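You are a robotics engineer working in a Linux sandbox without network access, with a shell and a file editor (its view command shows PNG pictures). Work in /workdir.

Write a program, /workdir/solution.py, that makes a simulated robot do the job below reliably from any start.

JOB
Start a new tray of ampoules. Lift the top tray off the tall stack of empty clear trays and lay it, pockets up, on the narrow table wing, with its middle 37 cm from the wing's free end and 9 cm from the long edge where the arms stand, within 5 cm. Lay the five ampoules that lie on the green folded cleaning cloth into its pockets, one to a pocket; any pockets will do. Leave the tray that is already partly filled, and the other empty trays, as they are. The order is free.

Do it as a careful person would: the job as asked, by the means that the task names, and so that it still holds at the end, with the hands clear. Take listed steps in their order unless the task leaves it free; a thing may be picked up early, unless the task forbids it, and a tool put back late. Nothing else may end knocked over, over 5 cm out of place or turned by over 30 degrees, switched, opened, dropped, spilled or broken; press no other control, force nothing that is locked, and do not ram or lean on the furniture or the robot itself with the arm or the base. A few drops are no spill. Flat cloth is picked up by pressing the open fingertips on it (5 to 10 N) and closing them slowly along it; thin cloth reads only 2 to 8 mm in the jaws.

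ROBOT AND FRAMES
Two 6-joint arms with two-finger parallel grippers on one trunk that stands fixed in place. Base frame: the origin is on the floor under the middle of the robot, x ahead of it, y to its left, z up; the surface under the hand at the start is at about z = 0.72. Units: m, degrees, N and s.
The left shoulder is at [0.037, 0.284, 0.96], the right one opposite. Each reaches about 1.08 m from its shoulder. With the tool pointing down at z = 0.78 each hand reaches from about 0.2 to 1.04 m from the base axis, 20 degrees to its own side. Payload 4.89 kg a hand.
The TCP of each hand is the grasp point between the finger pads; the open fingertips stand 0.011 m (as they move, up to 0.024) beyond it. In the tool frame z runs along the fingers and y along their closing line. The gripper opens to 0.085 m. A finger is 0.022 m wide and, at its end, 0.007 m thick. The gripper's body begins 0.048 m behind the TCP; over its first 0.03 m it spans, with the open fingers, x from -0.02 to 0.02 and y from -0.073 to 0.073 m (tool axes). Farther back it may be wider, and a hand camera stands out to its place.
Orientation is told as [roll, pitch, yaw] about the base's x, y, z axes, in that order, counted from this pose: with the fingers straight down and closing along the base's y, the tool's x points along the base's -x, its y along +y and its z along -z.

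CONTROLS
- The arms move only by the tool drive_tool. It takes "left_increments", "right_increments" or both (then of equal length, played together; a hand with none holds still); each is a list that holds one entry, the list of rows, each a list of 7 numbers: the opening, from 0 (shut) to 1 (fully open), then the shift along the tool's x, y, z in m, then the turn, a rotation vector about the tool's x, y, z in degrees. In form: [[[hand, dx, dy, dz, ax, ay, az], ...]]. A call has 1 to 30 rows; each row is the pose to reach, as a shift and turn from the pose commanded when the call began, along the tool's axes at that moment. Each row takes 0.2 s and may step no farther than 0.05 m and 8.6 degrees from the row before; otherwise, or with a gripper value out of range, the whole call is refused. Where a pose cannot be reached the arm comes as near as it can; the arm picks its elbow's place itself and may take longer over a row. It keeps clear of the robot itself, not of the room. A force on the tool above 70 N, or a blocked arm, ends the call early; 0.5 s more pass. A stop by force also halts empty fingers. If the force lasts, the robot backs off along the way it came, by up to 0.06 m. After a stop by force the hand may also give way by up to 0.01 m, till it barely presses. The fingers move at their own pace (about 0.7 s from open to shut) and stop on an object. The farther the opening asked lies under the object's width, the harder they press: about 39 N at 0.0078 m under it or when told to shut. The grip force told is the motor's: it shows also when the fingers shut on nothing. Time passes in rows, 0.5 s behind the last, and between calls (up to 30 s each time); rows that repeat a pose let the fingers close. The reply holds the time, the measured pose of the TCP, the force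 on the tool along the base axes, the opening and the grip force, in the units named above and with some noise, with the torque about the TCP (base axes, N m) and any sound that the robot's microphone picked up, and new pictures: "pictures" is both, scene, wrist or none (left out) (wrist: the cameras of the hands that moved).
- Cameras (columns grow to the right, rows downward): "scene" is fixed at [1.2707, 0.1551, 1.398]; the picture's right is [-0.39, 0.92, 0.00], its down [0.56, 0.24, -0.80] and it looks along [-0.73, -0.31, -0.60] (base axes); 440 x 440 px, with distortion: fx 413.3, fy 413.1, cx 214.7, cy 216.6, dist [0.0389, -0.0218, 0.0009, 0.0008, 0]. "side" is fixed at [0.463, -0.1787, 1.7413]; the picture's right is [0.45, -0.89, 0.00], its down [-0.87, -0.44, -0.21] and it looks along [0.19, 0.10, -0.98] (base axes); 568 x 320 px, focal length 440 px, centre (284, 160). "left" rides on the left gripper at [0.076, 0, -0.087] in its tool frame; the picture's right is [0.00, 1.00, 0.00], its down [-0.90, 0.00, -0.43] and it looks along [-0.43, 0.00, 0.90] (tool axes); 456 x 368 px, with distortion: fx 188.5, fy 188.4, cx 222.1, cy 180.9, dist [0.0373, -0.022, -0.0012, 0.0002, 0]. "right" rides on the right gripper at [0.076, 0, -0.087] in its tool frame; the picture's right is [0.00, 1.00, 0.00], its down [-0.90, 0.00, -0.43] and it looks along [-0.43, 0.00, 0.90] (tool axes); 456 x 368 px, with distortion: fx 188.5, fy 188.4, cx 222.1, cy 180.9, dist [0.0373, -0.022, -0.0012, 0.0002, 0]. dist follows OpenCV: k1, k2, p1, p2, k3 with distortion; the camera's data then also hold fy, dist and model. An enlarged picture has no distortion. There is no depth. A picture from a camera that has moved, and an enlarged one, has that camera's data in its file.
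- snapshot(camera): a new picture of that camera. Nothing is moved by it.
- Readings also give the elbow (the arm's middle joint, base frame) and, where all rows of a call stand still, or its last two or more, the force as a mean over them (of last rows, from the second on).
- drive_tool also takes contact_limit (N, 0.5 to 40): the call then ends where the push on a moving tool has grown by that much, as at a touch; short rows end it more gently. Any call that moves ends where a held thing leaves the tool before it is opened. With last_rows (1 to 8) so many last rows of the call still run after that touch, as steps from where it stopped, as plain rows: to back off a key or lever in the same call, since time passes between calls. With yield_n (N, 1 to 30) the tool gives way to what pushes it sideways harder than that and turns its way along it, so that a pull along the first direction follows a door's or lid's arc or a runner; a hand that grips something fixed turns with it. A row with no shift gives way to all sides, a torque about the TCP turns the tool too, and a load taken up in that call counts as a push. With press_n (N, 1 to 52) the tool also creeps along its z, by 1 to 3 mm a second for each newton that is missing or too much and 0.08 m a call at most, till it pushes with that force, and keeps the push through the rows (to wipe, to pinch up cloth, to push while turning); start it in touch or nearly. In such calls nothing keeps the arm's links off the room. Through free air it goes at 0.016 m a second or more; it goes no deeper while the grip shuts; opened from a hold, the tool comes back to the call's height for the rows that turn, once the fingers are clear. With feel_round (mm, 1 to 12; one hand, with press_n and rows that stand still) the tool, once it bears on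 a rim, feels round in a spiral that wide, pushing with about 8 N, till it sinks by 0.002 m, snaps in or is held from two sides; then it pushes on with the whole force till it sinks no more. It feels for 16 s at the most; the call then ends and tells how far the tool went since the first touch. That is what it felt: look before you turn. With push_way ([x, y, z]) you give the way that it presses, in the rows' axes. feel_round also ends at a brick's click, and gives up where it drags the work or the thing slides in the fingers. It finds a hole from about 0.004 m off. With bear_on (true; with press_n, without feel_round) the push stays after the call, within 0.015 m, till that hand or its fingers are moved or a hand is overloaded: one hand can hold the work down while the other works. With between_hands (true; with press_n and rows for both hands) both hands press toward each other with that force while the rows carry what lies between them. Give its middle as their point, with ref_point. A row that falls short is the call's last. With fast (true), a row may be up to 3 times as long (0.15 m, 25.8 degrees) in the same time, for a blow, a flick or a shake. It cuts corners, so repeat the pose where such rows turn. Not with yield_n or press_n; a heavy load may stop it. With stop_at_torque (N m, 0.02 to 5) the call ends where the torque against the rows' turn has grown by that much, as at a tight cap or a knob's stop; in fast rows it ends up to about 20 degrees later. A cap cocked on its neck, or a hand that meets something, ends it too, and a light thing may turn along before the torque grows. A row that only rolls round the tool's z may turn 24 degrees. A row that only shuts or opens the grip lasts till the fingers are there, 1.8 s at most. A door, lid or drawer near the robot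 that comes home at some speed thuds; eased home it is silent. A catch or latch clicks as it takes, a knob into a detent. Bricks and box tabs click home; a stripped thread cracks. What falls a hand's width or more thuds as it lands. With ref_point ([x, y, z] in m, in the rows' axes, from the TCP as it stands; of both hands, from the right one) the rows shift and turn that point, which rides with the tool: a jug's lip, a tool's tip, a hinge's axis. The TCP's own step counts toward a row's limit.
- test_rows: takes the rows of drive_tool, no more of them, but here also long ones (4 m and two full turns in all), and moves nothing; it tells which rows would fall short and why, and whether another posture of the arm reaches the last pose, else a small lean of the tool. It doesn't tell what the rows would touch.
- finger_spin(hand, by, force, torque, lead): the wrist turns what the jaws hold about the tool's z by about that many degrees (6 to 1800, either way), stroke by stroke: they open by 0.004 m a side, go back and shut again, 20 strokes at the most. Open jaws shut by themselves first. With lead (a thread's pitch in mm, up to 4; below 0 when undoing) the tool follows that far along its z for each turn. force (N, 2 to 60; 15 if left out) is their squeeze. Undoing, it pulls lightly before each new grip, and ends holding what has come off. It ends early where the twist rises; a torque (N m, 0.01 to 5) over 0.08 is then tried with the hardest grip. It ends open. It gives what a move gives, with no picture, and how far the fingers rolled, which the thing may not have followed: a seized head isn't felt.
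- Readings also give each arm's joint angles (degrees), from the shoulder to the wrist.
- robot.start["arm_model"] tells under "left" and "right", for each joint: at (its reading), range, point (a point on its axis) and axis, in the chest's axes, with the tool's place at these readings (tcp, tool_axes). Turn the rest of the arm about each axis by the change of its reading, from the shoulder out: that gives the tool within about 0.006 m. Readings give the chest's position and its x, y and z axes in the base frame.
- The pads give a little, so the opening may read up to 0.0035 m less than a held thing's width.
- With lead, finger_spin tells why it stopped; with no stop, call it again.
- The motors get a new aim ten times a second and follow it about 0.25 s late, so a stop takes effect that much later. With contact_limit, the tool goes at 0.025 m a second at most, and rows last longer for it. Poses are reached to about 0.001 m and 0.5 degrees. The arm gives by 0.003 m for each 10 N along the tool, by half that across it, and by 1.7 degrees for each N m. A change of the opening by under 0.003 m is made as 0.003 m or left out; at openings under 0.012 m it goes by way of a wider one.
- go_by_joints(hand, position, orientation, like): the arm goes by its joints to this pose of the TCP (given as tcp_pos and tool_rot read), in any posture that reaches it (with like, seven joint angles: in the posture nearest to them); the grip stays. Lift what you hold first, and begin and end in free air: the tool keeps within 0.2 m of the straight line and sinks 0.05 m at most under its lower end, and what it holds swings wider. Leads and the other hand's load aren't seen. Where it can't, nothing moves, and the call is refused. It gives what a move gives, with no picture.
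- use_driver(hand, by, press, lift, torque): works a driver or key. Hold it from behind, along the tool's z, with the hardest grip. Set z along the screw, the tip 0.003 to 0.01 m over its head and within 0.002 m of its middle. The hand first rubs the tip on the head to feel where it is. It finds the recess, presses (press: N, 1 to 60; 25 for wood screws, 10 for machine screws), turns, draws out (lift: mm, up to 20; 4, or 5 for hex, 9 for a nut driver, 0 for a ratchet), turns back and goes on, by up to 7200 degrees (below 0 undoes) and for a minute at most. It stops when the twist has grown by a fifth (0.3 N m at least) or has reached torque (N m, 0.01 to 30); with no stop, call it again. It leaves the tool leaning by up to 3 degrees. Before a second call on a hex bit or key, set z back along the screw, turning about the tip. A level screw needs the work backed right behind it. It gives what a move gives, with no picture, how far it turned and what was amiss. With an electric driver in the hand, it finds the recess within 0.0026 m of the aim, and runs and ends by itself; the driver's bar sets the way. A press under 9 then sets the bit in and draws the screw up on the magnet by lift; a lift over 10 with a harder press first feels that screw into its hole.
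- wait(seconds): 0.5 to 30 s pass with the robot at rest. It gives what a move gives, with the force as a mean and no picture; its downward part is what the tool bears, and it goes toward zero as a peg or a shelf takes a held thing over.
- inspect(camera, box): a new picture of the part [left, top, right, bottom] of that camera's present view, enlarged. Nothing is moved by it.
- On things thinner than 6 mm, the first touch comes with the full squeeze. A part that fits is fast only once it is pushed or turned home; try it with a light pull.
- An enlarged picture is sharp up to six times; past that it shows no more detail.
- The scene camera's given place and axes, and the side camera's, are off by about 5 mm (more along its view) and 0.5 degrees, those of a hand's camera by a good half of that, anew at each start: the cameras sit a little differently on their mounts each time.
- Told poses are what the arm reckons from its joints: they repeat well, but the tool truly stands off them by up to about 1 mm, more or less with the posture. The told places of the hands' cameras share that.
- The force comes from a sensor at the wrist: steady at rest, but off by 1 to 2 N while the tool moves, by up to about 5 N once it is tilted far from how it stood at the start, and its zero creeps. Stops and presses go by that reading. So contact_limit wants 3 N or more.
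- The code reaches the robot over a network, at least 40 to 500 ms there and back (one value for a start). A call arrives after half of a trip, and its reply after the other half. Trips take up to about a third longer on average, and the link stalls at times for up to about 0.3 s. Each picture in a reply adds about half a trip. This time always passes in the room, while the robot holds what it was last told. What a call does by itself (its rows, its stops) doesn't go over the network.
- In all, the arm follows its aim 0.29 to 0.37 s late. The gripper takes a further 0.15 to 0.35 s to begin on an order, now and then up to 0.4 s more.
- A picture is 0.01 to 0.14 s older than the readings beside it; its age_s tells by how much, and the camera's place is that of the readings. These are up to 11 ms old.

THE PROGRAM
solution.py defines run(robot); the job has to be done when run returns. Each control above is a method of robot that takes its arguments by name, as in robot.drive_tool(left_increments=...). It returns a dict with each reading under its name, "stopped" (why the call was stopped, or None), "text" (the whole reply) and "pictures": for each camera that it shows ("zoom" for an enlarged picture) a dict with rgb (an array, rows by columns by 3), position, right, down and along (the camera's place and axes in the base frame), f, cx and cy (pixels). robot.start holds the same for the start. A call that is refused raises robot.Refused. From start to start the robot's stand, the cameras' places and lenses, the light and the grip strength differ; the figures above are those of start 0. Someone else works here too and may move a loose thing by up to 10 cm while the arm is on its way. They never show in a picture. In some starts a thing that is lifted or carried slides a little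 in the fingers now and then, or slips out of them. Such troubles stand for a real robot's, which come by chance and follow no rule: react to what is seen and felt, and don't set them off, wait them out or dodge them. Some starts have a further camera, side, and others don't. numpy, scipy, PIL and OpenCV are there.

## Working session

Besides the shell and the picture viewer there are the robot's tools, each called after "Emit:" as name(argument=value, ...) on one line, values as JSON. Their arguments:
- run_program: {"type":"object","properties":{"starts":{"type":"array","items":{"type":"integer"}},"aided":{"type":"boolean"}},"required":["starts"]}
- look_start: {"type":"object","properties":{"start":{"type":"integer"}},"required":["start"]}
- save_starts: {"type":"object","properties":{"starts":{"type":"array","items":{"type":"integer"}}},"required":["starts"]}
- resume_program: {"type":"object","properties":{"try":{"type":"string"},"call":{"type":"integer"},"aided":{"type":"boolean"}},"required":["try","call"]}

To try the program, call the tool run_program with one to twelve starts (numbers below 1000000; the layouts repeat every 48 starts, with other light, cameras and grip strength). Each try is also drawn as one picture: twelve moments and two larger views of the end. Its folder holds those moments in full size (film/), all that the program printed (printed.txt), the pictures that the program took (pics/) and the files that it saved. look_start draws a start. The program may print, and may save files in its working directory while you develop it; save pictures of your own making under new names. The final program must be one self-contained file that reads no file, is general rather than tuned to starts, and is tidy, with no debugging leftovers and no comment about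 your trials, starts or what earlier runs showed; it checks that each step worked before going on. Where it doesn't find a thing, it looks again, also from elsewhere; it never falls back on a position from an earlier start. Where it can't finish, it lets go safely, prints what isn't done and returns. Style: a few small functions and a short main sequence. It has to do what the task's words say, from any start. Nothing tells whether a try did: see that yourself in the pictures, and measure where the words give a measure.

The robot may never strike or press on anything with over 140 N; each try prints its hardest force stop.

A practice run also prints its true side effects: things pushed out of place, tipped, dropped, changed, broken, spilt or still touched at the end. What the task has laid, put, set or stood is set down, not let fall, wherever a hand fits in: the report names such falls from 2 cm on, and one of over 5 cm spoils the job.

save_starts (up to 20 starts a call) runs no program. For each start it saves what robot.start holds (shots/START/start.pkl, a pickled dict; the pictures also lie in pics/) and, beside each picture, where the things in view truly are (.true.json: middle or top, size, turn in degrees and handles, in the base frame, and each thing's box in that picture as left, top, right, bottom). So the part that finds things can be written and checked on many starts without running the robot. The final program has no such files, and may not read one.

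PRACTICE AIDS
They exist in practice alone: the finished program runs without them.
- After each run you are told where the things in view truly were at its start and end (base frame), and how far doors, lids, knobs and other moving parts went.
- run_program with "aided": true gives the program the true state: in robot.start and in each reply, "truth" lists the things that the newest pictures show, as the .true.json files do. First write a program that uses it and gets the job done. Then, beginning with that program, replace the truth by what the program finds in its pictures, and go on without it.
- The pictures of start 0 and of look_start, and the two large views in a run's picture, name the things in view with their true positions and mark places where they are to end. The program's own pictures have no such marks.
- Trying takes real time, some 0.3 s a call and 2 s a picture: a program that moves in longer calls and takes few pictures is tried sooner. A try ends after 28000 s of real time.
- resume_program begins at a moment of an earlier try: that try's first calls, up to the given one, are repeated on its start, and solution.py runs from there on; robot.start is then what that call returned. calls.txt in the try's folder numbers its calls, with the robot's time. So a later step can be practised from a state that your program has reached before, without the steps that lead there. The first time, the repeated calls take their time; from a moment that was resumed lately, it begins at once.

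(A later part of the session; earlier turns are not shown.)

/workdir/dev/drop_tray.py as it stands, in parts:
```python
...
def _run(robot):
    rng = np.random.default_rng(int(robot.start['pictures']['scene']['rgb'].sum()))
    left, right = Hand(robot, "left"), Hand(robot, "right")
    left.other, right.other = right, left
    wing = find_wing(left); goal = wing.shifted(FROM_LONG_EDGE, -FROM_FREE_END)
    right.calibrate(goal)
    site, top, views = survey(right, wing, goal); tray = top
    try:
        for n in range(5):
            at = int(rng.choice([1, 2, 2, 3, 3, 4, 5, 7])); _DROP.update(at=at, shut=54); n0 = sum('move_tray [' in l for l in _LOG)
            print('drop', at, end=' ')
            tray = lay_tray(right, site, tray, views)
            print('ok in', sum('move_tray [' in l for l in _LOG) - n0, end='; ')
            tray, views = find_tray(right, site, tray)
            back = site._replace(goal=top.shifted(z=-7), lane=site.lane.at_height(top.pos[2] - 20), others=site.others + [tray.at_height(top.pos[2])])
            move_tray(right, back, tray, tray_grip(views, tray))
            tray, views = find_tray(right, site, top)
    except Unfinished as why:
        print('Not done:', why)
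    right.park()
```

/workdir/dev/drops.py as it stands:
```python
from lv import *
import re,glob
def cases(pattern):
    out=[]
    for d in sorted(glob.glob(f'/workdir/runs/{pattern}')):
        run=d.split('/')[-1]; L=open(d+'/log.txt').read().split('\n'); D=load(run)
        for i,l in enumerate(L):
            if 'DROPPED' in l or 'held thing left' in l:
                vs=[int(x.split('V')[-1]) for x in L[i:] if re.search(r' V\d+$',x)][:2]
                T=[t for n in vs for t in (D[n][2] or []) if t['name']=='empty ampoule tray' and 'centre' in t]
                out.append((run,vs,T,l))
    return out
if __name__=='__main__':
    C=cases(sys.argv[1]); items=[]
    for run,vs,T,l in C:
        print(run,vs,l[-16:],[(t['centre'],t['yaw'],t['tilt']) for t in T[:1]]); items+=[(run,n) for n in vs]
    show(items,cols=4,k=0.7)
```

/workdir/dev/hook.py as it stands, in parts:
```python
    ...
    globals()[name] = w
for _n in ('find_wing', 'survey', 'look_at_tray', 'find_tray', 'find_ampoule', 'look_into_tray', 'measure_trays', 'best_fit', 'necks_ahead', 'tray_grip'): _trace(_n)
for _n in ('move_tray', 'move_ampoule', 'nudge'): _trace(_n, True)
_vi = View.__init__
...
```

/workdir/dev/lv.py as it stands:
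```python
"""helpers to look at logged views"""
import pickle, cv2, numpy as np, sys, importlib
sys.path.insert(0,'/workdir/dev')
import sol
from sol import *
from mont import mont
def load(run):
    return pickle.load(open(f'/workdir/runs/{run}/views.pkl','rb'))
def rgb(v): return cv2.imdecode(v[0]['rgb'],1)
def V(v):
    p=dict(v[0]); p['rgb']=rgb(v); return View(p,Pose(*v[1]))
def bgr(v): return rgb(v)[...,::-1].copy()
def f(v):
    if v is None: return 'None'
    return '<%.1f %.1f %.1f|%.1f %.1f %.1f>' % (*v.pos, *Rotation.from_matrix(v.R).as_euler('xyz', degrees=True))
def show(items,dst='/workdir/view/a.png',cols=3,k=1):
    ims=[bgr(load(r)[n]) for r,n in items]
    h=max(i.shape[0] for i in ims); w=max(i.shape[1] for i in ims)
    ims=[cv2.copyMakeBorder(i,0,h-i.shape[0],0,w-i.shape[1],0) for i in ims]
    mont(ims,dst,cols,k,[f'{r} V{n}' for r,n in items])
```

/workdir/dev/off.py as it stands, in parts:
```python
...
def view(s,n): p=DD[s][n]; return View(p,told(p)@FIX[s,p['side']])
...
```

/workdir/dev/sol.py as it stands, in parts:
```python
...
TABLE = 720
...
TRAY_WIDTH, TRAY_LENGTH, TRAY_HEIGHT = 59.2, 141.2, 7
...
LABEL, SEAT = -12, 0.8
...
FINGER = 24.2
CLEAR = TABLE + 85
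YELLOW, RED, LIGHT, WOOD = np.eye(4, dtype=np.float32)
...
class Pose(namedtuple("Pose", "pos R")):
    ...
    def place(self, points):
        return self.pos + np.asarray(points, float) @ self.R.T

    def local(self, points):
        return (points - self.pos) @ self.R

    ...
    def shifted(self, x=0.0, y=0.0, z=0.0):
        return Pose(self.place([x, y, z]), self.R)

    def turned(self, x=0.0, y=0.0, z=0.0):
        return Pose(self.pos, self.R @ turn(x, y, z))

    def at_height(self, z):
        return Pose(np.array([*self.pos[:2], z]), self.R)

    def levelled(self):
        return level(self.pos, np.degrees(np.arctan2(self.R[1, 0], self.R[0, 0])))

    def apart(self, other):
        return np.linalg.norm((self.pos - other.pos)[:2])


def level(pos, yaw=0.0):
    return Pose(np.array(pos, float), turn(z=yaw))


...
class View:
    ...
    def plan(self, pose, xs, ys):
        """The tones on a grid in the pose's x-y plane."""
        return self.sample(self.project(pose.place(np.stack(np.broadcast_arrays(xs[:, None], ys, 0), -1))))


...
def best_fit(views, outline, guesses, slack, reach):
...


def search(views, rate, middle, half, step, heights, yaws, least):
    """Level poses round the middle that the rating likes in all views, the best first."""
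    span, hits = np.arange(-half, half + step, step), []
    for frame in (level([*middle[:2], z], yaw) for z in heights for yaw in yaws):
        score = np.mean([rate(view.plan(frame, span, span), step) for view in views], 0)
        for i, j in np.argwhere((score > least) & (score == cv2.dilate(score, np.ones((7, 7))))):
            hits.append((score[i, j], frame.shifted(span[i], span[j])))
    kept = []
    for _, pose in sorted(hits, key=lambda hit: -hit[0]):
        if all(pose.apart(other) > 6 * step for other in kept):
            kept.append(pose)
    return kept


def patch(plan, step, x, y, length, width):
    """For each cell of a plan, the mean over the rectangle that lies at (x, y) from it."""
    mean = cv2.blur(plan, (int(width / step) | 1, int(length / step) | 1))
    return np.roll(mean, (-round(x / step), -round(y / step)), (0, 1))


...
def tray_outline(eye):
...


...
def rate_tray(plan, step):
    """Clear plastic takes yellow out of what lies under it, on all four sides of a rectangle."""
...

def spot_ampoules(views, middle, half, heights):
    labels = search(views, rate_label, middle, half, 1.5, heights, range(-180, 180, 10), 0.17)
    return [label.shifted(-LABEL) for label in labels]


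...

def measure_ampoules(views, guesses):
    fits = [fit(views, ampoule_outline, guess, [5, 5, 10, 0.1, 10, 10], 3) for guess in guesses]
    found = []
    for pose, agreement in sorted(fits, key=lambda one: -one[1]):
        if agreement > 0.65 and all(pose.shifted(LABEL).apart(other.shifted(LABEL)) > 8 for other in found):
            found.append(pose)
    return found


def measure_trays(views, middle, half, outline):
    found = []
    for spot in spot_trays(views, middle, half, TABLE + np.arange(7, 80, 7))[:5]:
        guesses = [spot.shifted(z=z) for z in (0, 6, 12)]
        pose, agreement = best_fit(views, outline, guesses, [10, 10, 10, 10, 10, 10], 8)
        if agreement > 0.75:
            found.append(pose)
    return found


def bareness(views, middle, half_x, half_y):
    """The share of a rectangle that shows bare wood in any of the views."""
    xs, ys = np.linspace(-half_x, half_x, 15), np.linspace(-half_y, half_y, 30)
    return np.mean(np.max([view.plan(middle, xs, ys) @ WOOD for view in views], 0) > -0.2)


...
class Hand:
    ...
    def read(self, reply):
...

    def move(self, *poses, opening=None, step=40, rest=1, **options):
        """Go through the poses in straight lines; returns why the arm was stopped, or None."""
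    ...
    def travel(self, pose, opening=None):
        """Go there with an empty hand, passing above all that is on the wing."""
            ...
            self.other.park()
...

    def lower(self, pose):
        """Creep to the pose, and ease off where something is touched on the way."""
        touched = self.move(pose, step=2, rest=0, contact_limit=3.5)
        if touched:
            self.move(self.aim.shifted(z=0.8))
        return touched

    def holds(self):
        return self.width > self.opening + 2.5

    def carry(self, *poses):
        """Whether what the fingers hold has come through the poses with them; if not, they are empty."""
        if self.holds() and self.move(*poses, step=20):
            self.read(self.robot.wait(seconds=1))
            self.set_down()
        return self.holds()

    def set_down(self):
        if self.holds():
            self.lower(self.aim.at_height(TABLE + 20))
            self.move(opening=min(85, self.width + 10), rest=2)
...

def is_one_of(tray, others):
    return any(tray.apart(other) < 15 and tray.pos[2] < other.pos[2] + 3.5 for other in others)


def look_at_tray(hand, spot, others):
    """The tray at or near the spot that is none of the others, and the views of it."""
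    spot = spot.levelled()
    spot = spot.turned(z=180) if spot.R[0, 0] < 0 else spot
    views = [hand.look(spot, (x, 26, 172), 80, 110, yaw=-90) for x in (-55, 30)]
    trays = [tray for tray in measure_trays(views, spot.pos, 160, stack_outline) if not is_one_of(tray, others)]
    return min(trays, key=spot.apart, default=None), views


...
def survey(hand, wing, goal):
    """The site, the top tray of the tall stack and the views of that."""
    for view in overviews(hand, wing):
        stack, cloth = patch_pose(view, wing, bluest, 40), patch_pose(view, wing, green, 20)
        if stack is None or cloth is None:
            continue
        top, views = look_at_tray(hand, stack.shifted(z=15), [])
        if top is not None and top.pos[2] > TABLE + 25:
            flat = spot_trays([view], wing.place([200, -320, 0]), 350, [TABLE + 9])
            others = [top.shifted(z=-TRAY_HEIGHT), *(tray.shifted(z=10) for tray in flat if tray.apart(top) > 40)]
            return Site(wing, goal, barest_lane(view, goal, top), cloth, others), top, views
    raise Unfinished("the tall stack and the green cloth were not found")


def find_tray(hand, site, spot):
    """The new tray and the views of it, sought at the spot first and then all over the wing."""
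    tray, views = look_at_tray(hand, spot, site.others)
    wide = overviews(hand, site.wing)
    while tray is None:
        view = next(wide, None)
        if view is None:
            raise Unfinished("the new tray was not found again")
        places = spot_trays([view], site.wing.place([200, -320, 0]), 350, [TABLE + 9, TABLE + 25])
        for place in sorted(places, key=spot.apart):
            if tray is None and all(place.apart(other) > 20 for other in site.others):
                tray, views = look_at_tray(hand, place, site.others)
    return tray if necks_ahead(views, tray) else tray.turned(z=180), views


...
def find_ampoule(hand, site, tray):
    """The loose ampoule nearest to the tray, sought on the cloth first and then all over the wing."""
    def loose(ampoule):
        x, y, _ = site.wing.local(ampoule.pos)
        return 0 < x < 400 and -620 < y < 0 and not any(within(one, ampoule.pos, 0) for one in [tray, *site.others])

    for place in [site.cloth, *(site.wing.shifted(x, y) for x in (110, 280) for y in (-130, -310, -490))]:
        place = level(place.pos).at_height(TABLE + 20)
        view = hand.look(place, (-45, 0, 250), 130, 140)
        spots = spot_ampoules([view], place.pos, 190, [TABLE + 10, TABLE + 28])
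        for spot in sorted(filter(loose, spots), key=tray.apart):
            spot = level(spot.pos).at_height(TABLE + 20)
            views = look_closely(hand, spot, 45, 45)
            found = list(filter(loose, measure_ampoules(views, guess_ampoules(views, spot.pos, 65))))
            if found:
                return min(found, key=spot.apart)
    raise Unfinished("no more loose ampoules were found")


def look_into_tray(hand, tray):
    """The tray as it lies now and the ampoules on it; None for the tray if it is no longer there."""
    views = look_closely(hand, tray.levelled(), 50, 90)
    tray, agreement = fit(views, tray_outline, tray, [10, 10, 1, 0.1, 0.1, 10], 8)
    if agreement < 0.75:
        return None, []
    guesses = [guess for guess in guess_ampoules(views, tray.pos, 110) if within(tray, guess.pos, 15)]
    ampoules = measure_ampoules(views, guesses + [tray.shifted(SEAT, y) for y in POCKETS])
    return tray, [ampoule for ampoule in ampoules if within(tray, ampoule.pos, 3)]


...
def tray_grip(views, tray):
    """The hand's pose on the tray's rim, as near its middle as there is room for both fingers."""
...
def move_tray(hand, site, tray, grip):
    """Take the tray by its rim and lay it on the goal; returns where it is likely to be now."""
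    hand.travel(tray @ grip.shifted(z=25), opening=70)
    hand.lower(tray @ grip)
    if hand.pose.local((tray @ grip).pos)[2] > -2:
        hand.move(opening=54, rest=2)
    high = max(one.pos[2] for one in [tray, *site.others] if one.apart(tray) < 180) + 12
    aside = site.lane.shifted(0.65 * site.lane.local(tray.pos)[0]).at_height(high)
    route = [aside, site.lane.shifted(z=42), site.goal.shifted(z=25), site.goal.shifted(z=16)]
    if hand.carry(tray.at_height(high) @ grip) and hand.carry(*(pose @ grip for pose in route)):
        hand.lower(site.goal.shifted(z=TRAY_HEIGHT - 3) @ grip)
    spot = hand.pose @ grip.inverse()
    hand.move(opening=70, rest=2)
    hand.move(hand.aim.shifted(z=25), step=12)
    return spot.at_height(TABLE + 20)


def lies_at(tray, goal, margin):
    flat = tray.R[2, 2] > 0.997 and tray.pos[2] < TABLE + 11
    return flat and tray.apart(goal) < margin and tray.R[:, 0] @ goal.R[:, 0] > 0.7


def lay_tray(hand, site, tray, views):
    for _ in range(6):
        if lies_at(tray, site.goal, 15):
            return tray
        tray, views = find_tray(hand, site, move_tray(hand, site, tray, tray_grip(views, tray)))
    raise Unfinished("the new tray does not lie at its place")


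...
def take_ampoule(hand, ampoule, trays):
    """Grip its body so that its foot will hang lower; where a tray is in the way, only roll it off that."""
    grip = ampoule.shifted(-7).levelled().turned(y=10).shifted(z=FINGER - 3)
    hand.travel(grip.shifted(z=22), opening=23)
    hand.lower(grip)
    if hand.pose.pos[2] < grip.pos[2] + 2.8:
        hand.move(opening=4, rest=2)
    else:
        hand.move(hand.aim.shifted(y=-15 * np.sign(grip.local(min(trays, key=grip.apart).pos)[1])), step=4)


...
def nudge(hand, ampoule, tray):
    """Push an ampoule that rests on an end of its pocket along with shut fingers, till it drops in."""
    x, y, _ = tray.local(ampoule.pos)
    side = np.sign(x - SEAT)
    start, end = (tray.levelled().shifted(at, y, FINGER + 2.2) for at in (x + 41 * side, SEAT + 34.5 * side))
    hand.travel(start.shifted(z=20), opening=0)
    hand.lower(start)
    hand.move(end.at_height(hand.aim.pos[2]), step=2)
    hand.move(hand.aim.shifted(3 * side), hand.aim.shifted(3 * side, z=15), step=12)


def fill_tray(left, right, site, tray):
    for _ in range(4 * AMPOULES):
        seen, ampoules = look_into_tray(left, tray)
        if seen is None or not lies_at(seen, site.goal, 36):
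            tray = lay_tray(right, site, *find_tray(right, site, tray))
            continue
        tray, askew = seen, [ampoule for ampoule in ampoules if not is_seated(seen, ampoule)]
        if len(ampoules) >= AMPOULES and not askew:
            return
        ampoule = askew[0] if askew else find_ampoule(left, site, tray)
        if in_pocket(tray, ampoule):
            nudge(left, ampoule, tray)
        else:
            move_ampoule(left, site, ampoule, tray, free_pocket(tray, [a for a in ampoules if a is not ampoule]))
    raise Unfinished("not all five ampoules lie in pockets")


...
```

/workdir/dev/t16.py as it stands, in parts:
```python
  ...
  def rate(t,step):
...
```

View /workdir/view/a.png

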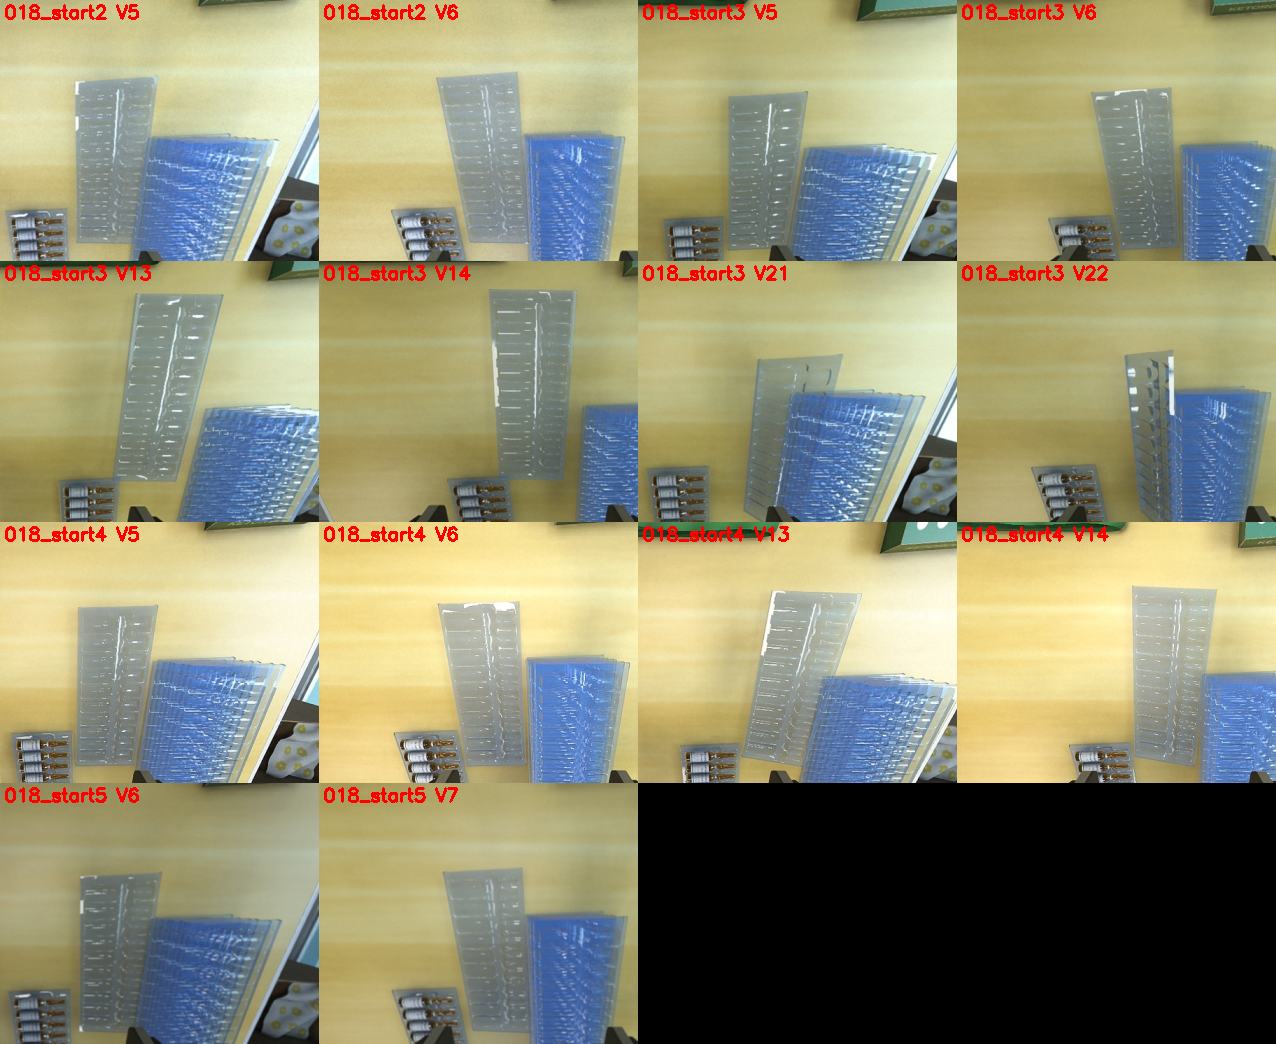

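```bash
cd /workdir/dev; cat > t2.py <<'E'
from drops import *
import time
C=cases('018_*')+cases('016_start[45]')
for run,vs,T,l in C:
    D=load(run); views=[V(D[n]) for n in vs]; t=T[0]; c=np.array(t['centre'])*1000
    print(run,vs,c,t['yaw']+90,t['tilt'])
    t0=time.time(); S=search(views, rate_tray, c, 160, 2, TABLE + np.arange(7, 80, 7), range(-90, 90, 4), 0.25); 
    for s in S[:5]:
        sc=np.mean([rate_tray(v.plan(s,np.arange(-100,101,2.),np.arange(-100,101,2.)),2)[50,50] for v in views])
        p,a=best_fit(views,stack_outline,[s.shifted(z=z) for z in (0,6,12)],[10]*6,8)
        p2,a2=best_fit(views,lambda eye:[(a,b,WOOD) for a,b,_ in tray_outline(eye)],[s.shifted(z=z) for z in (0,6,12)],[10]*6,8)
        print('   %.2f'%sc,f(s),f(p),'%.2f'%a,f(p2),'%.2f'%a2,'bare %.2f'%bareness(views,p2,25,66))
print(time.time()-t0)
E
python t2.py
```

```text
018_start2 [5, 6] [737. -41. 726.] 3.0 6
   0.22 <674.3 -135.2 748.0|0.0 0.0 2.0> <677.7 -139.9 752.1|0.6 -0.9 -2.2> 0.30 <675.1 -146.4 737.5|-12.7 3.4 0.9> 0.59 bare 0.21
   0.10 <844.2 -157.2 727.0|0.0 0.0 -82.0> <843.1 -158.4 726.6|-1.4 0.8 -83.3> 0.04 <840.3 -154.4 733.5|-2.8 -21.3 -88.5> 0.25 bare 0.47
   0.19 <687.9 -129.3 762.0|0.0 0.0 -2.0> <687.0 -146.8 754.4|3.9 2.4 -9.6> 0.22 <684.8 -138.3 756.4|-14.5 -7.3 2.6> 0.40 bare 0.29
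   0.34 <738.8 -38.8 734.0|0.0 0.0 6.0> <737.6 -40.1 729.9|-0.2 -5.7 3.1> 0.79 <737.7 -39.7 730.1|-0.5 -5.4 3.2> 0.79 bare 0.05
   0.12 <658.1 -146.3 727.0|0.0 0.0 10.0> <674.6 -140.6 751.4|6.7 5.4 0.5> 0.13 <660.5 -147.3 728.9|-1.8 -3.7 10.5> 0.22 bare 0.35
018_start3 [5, 6] [832. -92. 723.] 3.0 0
   0.72 <832.0 -92.0 727.0|0.0 0.0 2.0> <831.1 -92.9 726.5|0.4 -0.0 3.0> 0.96 <831.1 -92.1 726.6|-0.1 0.0 3.1> 0.98 bare 0.00
   0.15 <771.2 -228.0 741.0|0.0 0.0 -2.0> <772.4 -201.6 748.5|-19.4 8.7 -2.4> 0.51 <773.6 -228.5 759.8|-21.4 14.9 -5.8> 0.65 bare 0.60
   0.17 <782.5 -176.7 762.0|0.0 0.0 -10.0> <782.1 -183.2 766.3|-3.1 -0.8 -11.5> 0.33 <778.1 -188.6 754.5|-14.0 18.1 -9.6> 0.44 bare 0.59
   0.08 <918.8 -224.1 734.0|0.0 0.0 -22.0> <913.4 -218.8 744.5|1.2 -6.6 -17.4> 0.07 <912.1 -218.5 740.5|2.6 -2.2 -18.2> 0.09 bare 0.20
   0.29 <829.6 -80.1 727.0|0.0 0.0 2.0> <831.1 -92.9 726.5|0.4 -0.0 3.0> 0.96 <831.1 -91.8 726.7|-0.1 0.1 3.1> 0.98 bare 0.00
018_start3 [13, 14] [823. -56. 726.] -1.0 3
   0.72 <821.0 -55.9 734.0|0.0 0.0 -2.0> <821.7 -55.6 730.0|-2.5 -0.1 -0.9> 0.98 <821.7 -55.4 729.4|-2.7 -1.8 -0.9> 0.99 bare 0.00
   0.19 <776.1 -221.8 734.0|0.0 0.0 6.0> <773.5 -207.7 738.9|-14.4 2.4 1.8> 0.49 <776.4 -226.9 735.1|-8.3 2.5 4.2> 0.45 bare 0.59
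   0.14 <913.0 -84.0 762.0|0.0 0.0 -90.0> <913.0 -84.4 757.6|3.9 -8.0 -90.3> 0.14 <914.7 -83.8 761.2|5.5 -1.8 -89.1> 0.38 bare 0.09
   0.05 <932.2 59.9 741.0|0.0 0.0 82.0> <941.4 56.5 742.6|-1.6 -4.5 78.1> 0.01 <934.5 57.9 736.3|-0.8 4.9 82.9> 0.05 bare 0.07
   0.29 <771.9 -195.9 727.0|0.0 0.0 2.0> <772.6 -180.9 730.6|-7.4 0.2 3.5> 0.51 <772.5 -198.4 736.0|-13.4 -1.3 2.2> 0.62 bare 0.52
018_start3 [21, 22] [ 856. -106.  746.] 1.0 55
   0.28 <773.2 -198.9 727.0|0.0 0.0 2.0> <773.2 -199.2 726.3|-0.7 1.5 3.3> 0.40 <773.2 -198.0 726.2|-1.0 3.8 2.5> 0.63 bare 0.50
   0.19 <779.0 -188.4 748.0|0.0 0.0 -6.0> <774.5 -197.1 745.1|-7.9 -2.5 -2.3> 0.34 <773.3 -199.6 735.3|-17.9 8.0 -2.0> 0.62 bare 0.55
   0.21 <732.0 -158.0 727.0|0.0 0.0 -90.0> <730.0 -158.2 722.1|1.0 1.8 -93.7> 0.18 <730.8 -162.3 720.5|2.7 -6.0 -86.4> 0.40 bare 0.74
   0.08 <982.8 -200.5 797.0|0.0 0.0 -2.0> <980.3 -200.4 795.5|-6.7 2.0 0.9> 0.01 <969.8 -188.7 814.8|-0.0 3.1 -2.1> 0.10 bare 0.98
   0.13 <895.6 -192.4 797.0|0.0 0.0 10.0> <899.9 -195.8 806.4|-3.5 21.0 6.3> 0.44 <894.6 -197.5 805.1|-7.9 -0.7 8.7> 0.31 bare 0.07
018_start4 [5, 6] [733. -93. 723.] 2.0 0
   0.89 <730.9 -91.1 727.0|0.0 0.0 2.0> <731.8 -91.9 726.5|0.4 -0.4 1.9> 1.00 <731.9 -91.3 726.8|-0.0 0.2 1.9> 1.00 bare 0.03
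   0.22 <675.0 -191.6 727.0|0.0 0.0 6.0> <672.9 -190.6 727.1|1.8 -3.5 2.9> 0.40 <673.5 -195.8 725.8|-0.2 2.7 2.7> 0.62 bare 0.30
   0.15 <679.6 -179.9 748.0|0.0 0.0 -6.0> <673.5 -195.6 742.1|-5.9 -4.4 -1.6> 0.37 <673.5 -196.6 737.5|-17.2 9.4 -1.8> 0.59 bare 0.26
   0.10 <840.2 -209.2 734.0|0.0 0.0 -82.0> <840.9 -208.6 746.4|-0.2 -1.2 -79.8> 0.02 <837.7 -203.1 739.5|3.7 -23.8 -88.9> 0.22 bare 0.56
   0.12 <658.0 -197.6 727.0|0.0 0.0 10.0> <663.8 -195.2 720.2|-8.3 7.6 1.3> 0.20 <661.5 -197.2 731.1|-5.6 -6.5 13.8> 0.21 bare 0.37
018_start4 [13, 14] [737. -72. 729.] -3.0 12
   0.17 <669.7 -223.7 741.0|0.0 0.0 -2.0> <666.5 -213.8 748.9|-8.0 1.2 -7.7> 0.39 <672.7 -225.7 761.6|-22.7 10.8 -3.7> 0.62 bare 0.08
   0.40 <735.2 -69.8 734.0|0.0 0.0 -6.0> <735.0 -71.2 732.0|0.5 -12.0 -3.4> 0.79 <735.0 -70.3 732.4|-0.1 -12.3 -3.3> 0.84 bare 0.01
   0.14 <680.4 -211.9 727.0|0.0 0.0 10.0> <677.1 -221.0 725.8|-0.4 1.2 5.3> 0.44 <676.3 -212.8 727.3|-2.1 2.9 4.7> 0.44 bare 0.16
   0.13 <667.1 -171.9 769.0|0.0 0.0 6.0> <669.4 -185.7 764.2|-7.8 15.5 1.5> 0.41 <666.4 -174.8 762.3|4.0 1.9 5.8> 0.32 bare 0.36
   0.27 <671.3 -196.4 727.0|0.0 0.0 2.0> <674.1 -189.4 729.3|-4.9 3.3 3.5> 0.47 <672.7 -195.5 738.7|-13.9 2.2 1.5> 0.60 bare 0.17
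018_start5 [6, 7] [ 787. -100.  727.] 3.0 7
   0.28 <724.3 -194.2 727.0|0.0 0.0 2.0> <725.8 -193.3 729.4|-4.5 3.5 3.8> 0.41 <724.7 -196.9 728.5|-2.9 4.0 1.9> 0.62 bare 0.43
   0.15 <733.6 -184.0 748.0|0.0 0.0 -10.0> <735.0 -184.3 749.1|-3.7 0.3 -8.8> 0.31 <725.2 -199.0 734.3|-20.2 5.4 -2.4> 0.67 bare 0.52
   0.36 <789.0 -99.9 727.0|0.0 0.0 2.0> <787.7 -101.0 729.6|0.3 -6.6 2.3> 0.74 <788.0 -100.3 729.8|-0.1 -5.7 2.4> 0.74 bare 0.01
   0.13 <888.0 -225.3 734.0|0.0 0.0 -86.0> <883.4 -226.9 726.8|2.0 -16.2 -82.3> 0.15 <889.1 -235.3 731.9|-1.5 -23.6 -89.5> 0.22 bare 0.37
   0.21 <683.0 -156.0 727.0|0.0 0.0 -90.0> <682.0 -154.0 731.2|-0.5 1.9 -90.9> 0.17 <682.6 -160.3 720.6|3.0 -5.5 -87.0> 0.39 bare 0.70
016_start4 [6, 7] [ 735. -135.  723.] 0.0 0
   0.65 <732.9 -133.1 727.0|0.0 0.0 2.0> <733.7 -133.6 726.8|-0.1 -0.5 0.5> 0.95 <734.1 -133.6 726.8|-0.1 0.7 0.6> 0.96 bare 0.08
   0.60 <802.7 -126.6 769.0|0.0 0.0 2.0> <803.7 -127.7 768.0|0.1 -2.8 3.7> 1.00 <803.7 -127.7 768.0|0.2 -2.8 3.8> 0.69 bare 0.04
   0.16 <677.9 -223.1 727.0|0.0 0.0 -2.0> <678.3 -236.1 732.8|8.2 -0.1 -5.7> 0.44 <675.0 -224.4 726.8|-1.3 2.2 2.9> 0.52 bare 0.30
   0.10 <691.8 -218.8 748.0|0.0 0.0 -10.0> <689.0 -231.8 745.9|7.0 5.2 -10.6> 0.19 <691.0 -212.7 744.0|12.7 8.0 -10.9> 0.20 bare 0.36
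   0.14 <677.8 -236.5 727.0|0.0 0.0 10.0> <676.5 -248.5 730.9|8.4 -3.0 -5.7> 0.47 <675.7 -238.1 725.5|-0.8 4.1 2.9> 0.48 bare 0.33
016_start5 [7, 8] [ 787. -122.  726.] 1.0 6
   0.26 <726.2 -214.2 727.0|0.0 0.0 2.0> <725.6 -215.6 727.5|1.4 -0.3 1.6> 0.59 <726.0 -212.5 726.6|-0.4 3.7 2.6> 0.68 bare 0.18
   0.45 <853.3 -129.7 769.0|0.0 0.0 2.0> <856.2 -130.0 766.6|0.1 -2.4 1.4> 0.75 <854.7 -130.4 767.3|1.2 -3.8 2.4> 0.51 bare 0.03
   0.36 <725.6 -196.2 727.0|0.0 0.0 2.0> <725.2 -199.3 729.5|0.9 -3.0 2.0> 0.67 <725.3 -197.2 726.3|0.1 3.8 2.5> 0.82 bare 0.24
   0.36 <722.8 -116.2 727.0|0.0 0.0 2.0> <722.4 -117.1 729.1|1.7 -0.1 1.5> 0.42 <722.2 -116.8 727.8|1.6 3.2 2.1> 0.41 bare 0.70
   0.10 <737.5 -206.7 748.0|0.0 0.0 -10.0> <729.6 -232.4 737.2|10.0 -6.7 -6.4> 0.47 <730.6 -206.1 736.3|8.2 -1.6 -3.4> 0.43 bare 0.28
2.117947816848755
```

```bash
cd /workdir/dev; python - <<'E'
s=open('sol.py').read()
def rep(a,b,new):
    global s
    i=s.index(a); j=s.index(b,i) if b else len(s)
    s=s[:i]+new+s[j:]
def sub(a,b):
    global s
    assert s.count(a)==1,(a,s.count(a)); s=s.replace(a,b)
rep('def search(','def patch(','''def search(views, rate, frames, radius, size, step, least):
    """Poses in the frames' planes, within the radius, that the rating likes in all views; the best first."""
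    span, hits = np.arange(-radius - size, radius + size, step), []
    near = np.hypot(span[:, None], span) < radius
    for frame in frames:
        score = np.mean([rate(view.plan(frame, span, span), step) for view in views], 0)
        for i, j in np.argwhere(near & (score > least) & (score == cv2.dilate(score, np.ones((7, 7))))):
            hits.append((score[i, j], frame.shifted(span[i], span[j])))
    kept = []
    for _, pose in sorted(hits, key=lambda hit: -hit[0]):
        if all(pose.apart(other) > 6 * step for other in kept):
            kept.append(pose)
    return kept


''')
rep('def spot_ampoules(','def measure_ampoules','''def spot_ampoules(views, middle, radius, heights):
    frames = [level([*middle.pos[:2], TABLE + z], yaw) for z in heights for yaw in range(-180, 180, 10)]
    return [label.shifted(-LABEL) for label in search(views, rate_label, frames, radius, 35, 1.5, 0.17)]


def spot_trays(views, middle, radius, heights, leans=(0,), least=0.45):
    frames = [level([*middle.pos[:2], TABLE + z], yaw).turned(y=lean)
              for z in heights for yaw in range(-90, 90, 4) for lean in leans]
    return search(views, rate_tray, frames, radius, 80, 2, least)


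def guess_ampoules(views, middle, radius):
    """Both ways round that an ampoule may lie at each label in view."""
    spots = spot_ampoules(views, middle, radius, range(6, 36, 4))
    return [guess for spot in spots for guess in (spot.shifted(z=-3), spot.shifted(2 * LABEL, z=-3).turned(z=180))]


''')
rep('def measure_trays(','def bareness','''def measure_tray(views, middle, others):
    """The tray in view that is none of the others, be it lying or leaning; None if there is none."""
    def is_new(tray):
        return not any(tray.apart(other) < 15 and tray.pos[2] < other.pos[2] + 3.5 for other in others)

    for leans, outline in (((0,), stack_outline), ((-55, -40, -25, 25, 40, 55), tray_outline)):
        spots = spot_trays(views, middle, 80, range(7, 80, 7), leans, 0.22)
        fits = [best_fit(views, outline, [spot.shifted(z=z) for z in (0, 6, 12)], [10] * 6, 8) for spot in spots[:8]]
        for tray, agreement in sorted(fits, key=lambda one: -one[1]):
            if agreement > 0.6 and is_new(tray) and min(bareness([view], tray, 25, 66) for view in views) < 0.1:
                return tray
    return None


''')
rep('def is_one_of(','def look_at_tray','')
sub('''    trays = [tray for tray in measure_trays(views, spot.pos, 160, stack_outline) if not is_one_of(tray, others)]
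    return min(trays, key=spot.apart, default=None), views
''','''    return measure_tray(views, spot, others), views
''')
sub("spot_trays([view], wing.place([200, -320, 0]), 350, [TABLE + 9])","spot_trays([view], wing.shifted(200, -320), 320, [9])")
sub("spot_trays([view], site.wing.place([200, -320, 0]), 350, [TABLE + 9, TABLE + 25])","spot_trays([view], site.wing.shifted(200, -320), 320, [9, 25], least=0.35)")
sub("spot_ampoules([view], place.pos, 190, [TABLE + 10, TABLE + 28])","spot_ampoules([view], place, 170, [10, 28])")
sub("guess_ampoules(views, spot.pos, 65)","guess_ampoules(views, spot, 40)")
sub("guess_ampoules(views, tray.pos, 110)","guess_ampoules(views, tray, 85)")
open('sol.py','w').write(s)
h=open('hook.py').read().replace("'measure_trays', ","")
open('hook.py','w').write(h)
E
cat > t2.py <<'E'
from drops import *
from inh import poses,P
import time
C=[c for p in sys.argv[1:] for c in cases(p)]
bf=sol.best_fit; got=[]
def spy(*a):
    r=bf(*a); got.append(r); return r
sol.best_fit=spy
for run,vs,T,l in C:
    D=load(run); views=[V(D[n]) for n in vs]; t=T[0]; c=np.array(t['centre'])*1000
    L=open(f'/workdir/runs/{run}/log.txt').read().split('\n')
    o=np.array([x for x in D[vs[0]][2] if 'wing' in x['name']][0]['top'])*1000
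    others=[level(o+[116,-49,47]),level(o+[-16,-118,19]),level(o+[50,-222,19])]
    t0=time.time(); got.clear(); r=measure_tray(views,level(c+[10,-8,0]),others)
    print(run,vs,c,t['yaw']+90,t['tilt'],f(r),'%.1fs'%(time.time()-t0),sorted([round(float(a),2) for p,a in got if r is None or p.apart(r)>8])[::-1][:3],[round(float(a),2) for p,a in got if p is r],r and tray_grip(views,r).pos[1])
E
python t2.py '018_*' '016_start[145]'
```

```text
018_start2 [5, 6] [737. -41. 726.] 3.0 6 <737.6 -40.1 729.9|-0.2 -5.8 3.1> 1.8s [0.6, 0.59, 0.53] [0.79] 45.0
018_start3 [5, 6] [832. -92. 723.] 3.0 0 <831.1 -92.9 726.5|0.4 -0.0 3.0> 1.5s [0.15] [0.96] 45.0
018_start3 [13, 14] [823. -56. 726.] -1.0 3 <821.7 -55.5 730.0|-2.5 -0.1 -0.9> 1.6s [0.67, 0.54] [0.98] 10.0
018_start3 [21, 22] [ 856. -106.  746.] 1.0 55 <855.6 -106.5 744.0|-1.5 -47.1 2.4> 10.4s [0.59, 0.46, 0.3] [0.73] 55.0
018_start4 [5, 6] [733. -93. 723.] 2.0 0 <731.8 -91.9 726.5|0.4 -0.4 1.8> 1.9s [0.51, 0.5, 0.48] [1.0] 50.0
018_start4 [13, 14] [737. -72. 729.] -3.0 12 <735.0 -71.1 732.0|0.5 -12.1 -3.4> 1.5s [] [0.79] 35.0
018_start5 [6, 7] [ 787. -100.  727.] 3.0 7 <787.7 -101.0 729.6|0.3 -6.7 2.3> 1.8s [0.55, 0.51, 0.45] [0.74] 55.0
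016_start1 [6, 7] [686. -75. 723.] 1.0 0 <686.5 -73.7 727.1|-0.2 -0.1 1.6> 1.9s [0.71, 0.6, 0.49] [1.0] 0.0
016_start4 [6, 7] [ 735. -135.  723.] 0.0 0 <733.7 -133.6 726.8|-0.1 -0.5 0.5> 1.9s [1.0, 0.61, 0.59] [0.95] 0.0
016_start5 [7, 8] [ 787. -122.  726.] 1.0 6 <830.0 -81.6 738.0|4.7 0.0 -89.0> 2.0s [0.75, 0.57, 0.52] [0.65] -20.0
```

```bash
cd /workdir/dev; python - <<'E'
s=open('sol.py').read()
def rep(a,b,new):
    global s
    i=s.index(a); j=s.index(b,i) if b else len(s)
    s=s[:i]+new+s[j:]
def sub(a,b):
    global s
    assert s.count(a)==1,(a,s.count(a)); s=s.replace(a,b)
rep('def measure_tray(','def bareness','''def measure_tray(views, middle, others):
    """The tray in view that is none of the others, be it lying or leaning; None if there is none."""
    def is_new(tray, agreement):
        near = [other for other in others if tray.apart(other) < 40]
        on_top = agreement > 0.8 and all(tray.pos[2] > other.pos[2] + 3.5 for other in near)
        return (on_top or not near) and min(bareness([view], tray, 25, 66) for view in views) < 0.1

    best, best_agreement = None, 0.6
    for leans, outline in (((0,), stack_outline), ((-55, -40, -25, 25, 40, 55), tray_outline)):
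        for spot in spot_trays(views, middle, 80, range(7, 80, 7), leans, 0.22)[:8]:
            tray, agreement = best_fit(views, outline, [spot.shifted(z=z) for z in (0, 6, 12)], [10] * 6, 8)
            if agreement > best_agreement and is_new(tray, agreement):
                best, best_agreement = tray, agreement
        if best_agreement > 0.72:
            break
    return best


''')
rep('    def lower(self','    def holds','''    def lower(self, pose):
        """Creep to the pose, and ease off where something is touched on the way."""
        near = pose.shifted(z=8)
        touched = self.aim.pos[2] > near.pos[2] + 4 and self.move(near, step=5, rest=0, contact_limit=3.5)
        if touched or self.move(pose, step=2, rest=0, contact_limit=3.5):
            self.move(self.aim.shifted(z=0.8))

    def reach(self, pose, opening):
        """Come down to the pose from above; whether the hand got there."""
        self.travel(pose.shifted(z=8).at_height(max(CLEAR, pose.pos[2] + 20)), opening=opening)
        self.lower(pose)
        return self.pose.pos[2] < pose.pos[2] + 2.5

    def push(self, start, end):
        """Push with shut fingers from the start to the end."""
        if self.reach(start, opening=0):
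            self.move(end.at_height(self.aim.pos[2]), step=3, contact_limit=5)
        self.move(self.aim.shifted(z=25), step=12)

''')
rep('''    hand.travel(tray @ grip.shifted(z=25), opening=70)''','''        hand.move(opening=54''','''    if hand.reach(tray @ grip, opening=70):
''')
rep('def lies_at(','def lies_at(','''def push_off(hand, site, tray):
    """Push a tray that leans on its side along its length, towards the lane, so that it comes to lie."""
    line = tray.levelled().shifted(-6 * np.sign(tray.R[2, 0])).at_height(TABLE + FINGER + 5)
    line = line.turned(z=180) if line.R[0, 0] < 0 else line
    way = np.sign(site.lane.local(tray.pos)[1]) * -1
    hand.push(line.shifted(y=-way * (TRAY_LENGTH / 2 + 20)), line.shifted(y=-way * 25))
    return line.shifted(y=way * 50)


''')
sub('''        tray, views = find_tray(hand, site, move_tray(hand, site, tray, tray_grip(views, tray)))
''','''        leans = abs(tray.R[2, 0]) > 0.35
        spot = push_off(hand, site, tray) if leans else move_tray(hand, site, tray, tray_grip(views, tray))
        tray, views = find_tray(hand, site, spot)
''')
sub('''    hand.travel(grip.shifted(z=22), opening=23)
    hand.lower(grip)
    if hand.pose.pos[2] < grip.pos[2] + 2.8:
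''','''    if hand.reach(grip, opening=23):
''')
rep("    start, end = (tray.levelled().shifted(at, y","def fill_tray","""    hand.push(*(tray.levelled().shifted(at, y, FINGER + 2.2) for at in (x + 41 * side, SEAT + 34.5 * side)))


""")
sub("    for _ in range(6):\n","    for _ in range(8):\n")
sub('''        if self.holds() and self.move(*poses, step=20):''','''        if self.holds() and self.move(*poses, step=30):''')
open('sol.py','w').write(s)
h=open('hook.py').read().replace("'nudge')","'nudge', 'push_off')")
open('hook.py','w').write(h)
d=open('drop_tray.py').read().replace("[1, 2, 2, 3, 3, 4, 5, 7]","[0, 1, 1, 1, 2, 2, 3, 5]").replace("at = int(rng.choice","rng.random(3); at = int(rng.choice").replace("range(5)","range(6)")
open('drop_tray.py','w').write(d)
E
python t2.py '018_*' '016_start[145]'; cat sol.py hook.py drop_tray.py > ../solution.py
```

```text
018_start2 [5, 6] [737. -41. 726.] 3.0 6 <737.6 -40.1 729.9|-0.2 -5.8 3.1> 2.0s [0.6, 0.59, 0.53] [0.79] 45.0
018_start3 [5, 6] [832. -92. 723.] 3.0 0 <831.1 -92.9 726.5|0.4 -0.0 3.0> 1.6s [0.15] [0.96] 45.0
018_start3 [13, 14] [823. -56. 726.] -1.0 3 <821.7 -55.5 730.0|-2.5 -0.1 -0.9> 1.7s [0.67, 0.54] [0.98] 10.0
018_start3 [21, 22] [ 856. -106.  746.] 1.0 55 <855.6 -106.5 744.0|-1.5 -47.1 2.4> 11.0s [0.59, 0.46, 0.3] [0.73] 55.0
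018_start4 [5, 6] [733. -93. 723.] 2.0 0 <731.8 -91.9 726.5|0.4 -0.4 1.8> 1.9s [0.51, 0.5, 0.48] [1.0] 50.0
018_start4 [13, 14] [737. -72. 729.] -3.0 12 <735.0 -71.1 732.0|0.5 -12.1 -3.4> 1.6s [] [0.79] 35.0
018_start5 [6, 7] [ 787. -100.  727.] 3.0 7 <787.7 -101.0 729.6|0.3 -6.7 2.3> 1.8s [0.55, 0.51, 0.45] [0.74] 55.0
016_start1 [6, 7] [686. -75. 723.] 1.0 0 <686.5 -73.7 727.1|-0.2 -0.1 1.6> 1.9s [0.71, 0.6, 0.49] [1.0] 0.0
016_start4 [6, 7] [ 735. -135.  723.] 0.0 0 <733.7 -133.6 726.8|-0.1 -0.5 0.5> 2.0s [1.0, 0.61, 0.59] [0.95] 0.0
016_start5 [7, 8] [ 787. -122.  726.] 1.0 6 <788.1 -122.0 729.4|0.1 -4.9 0.8> 11.7s [0.75, 0.7, 0.65] [0.75] 0.0
```

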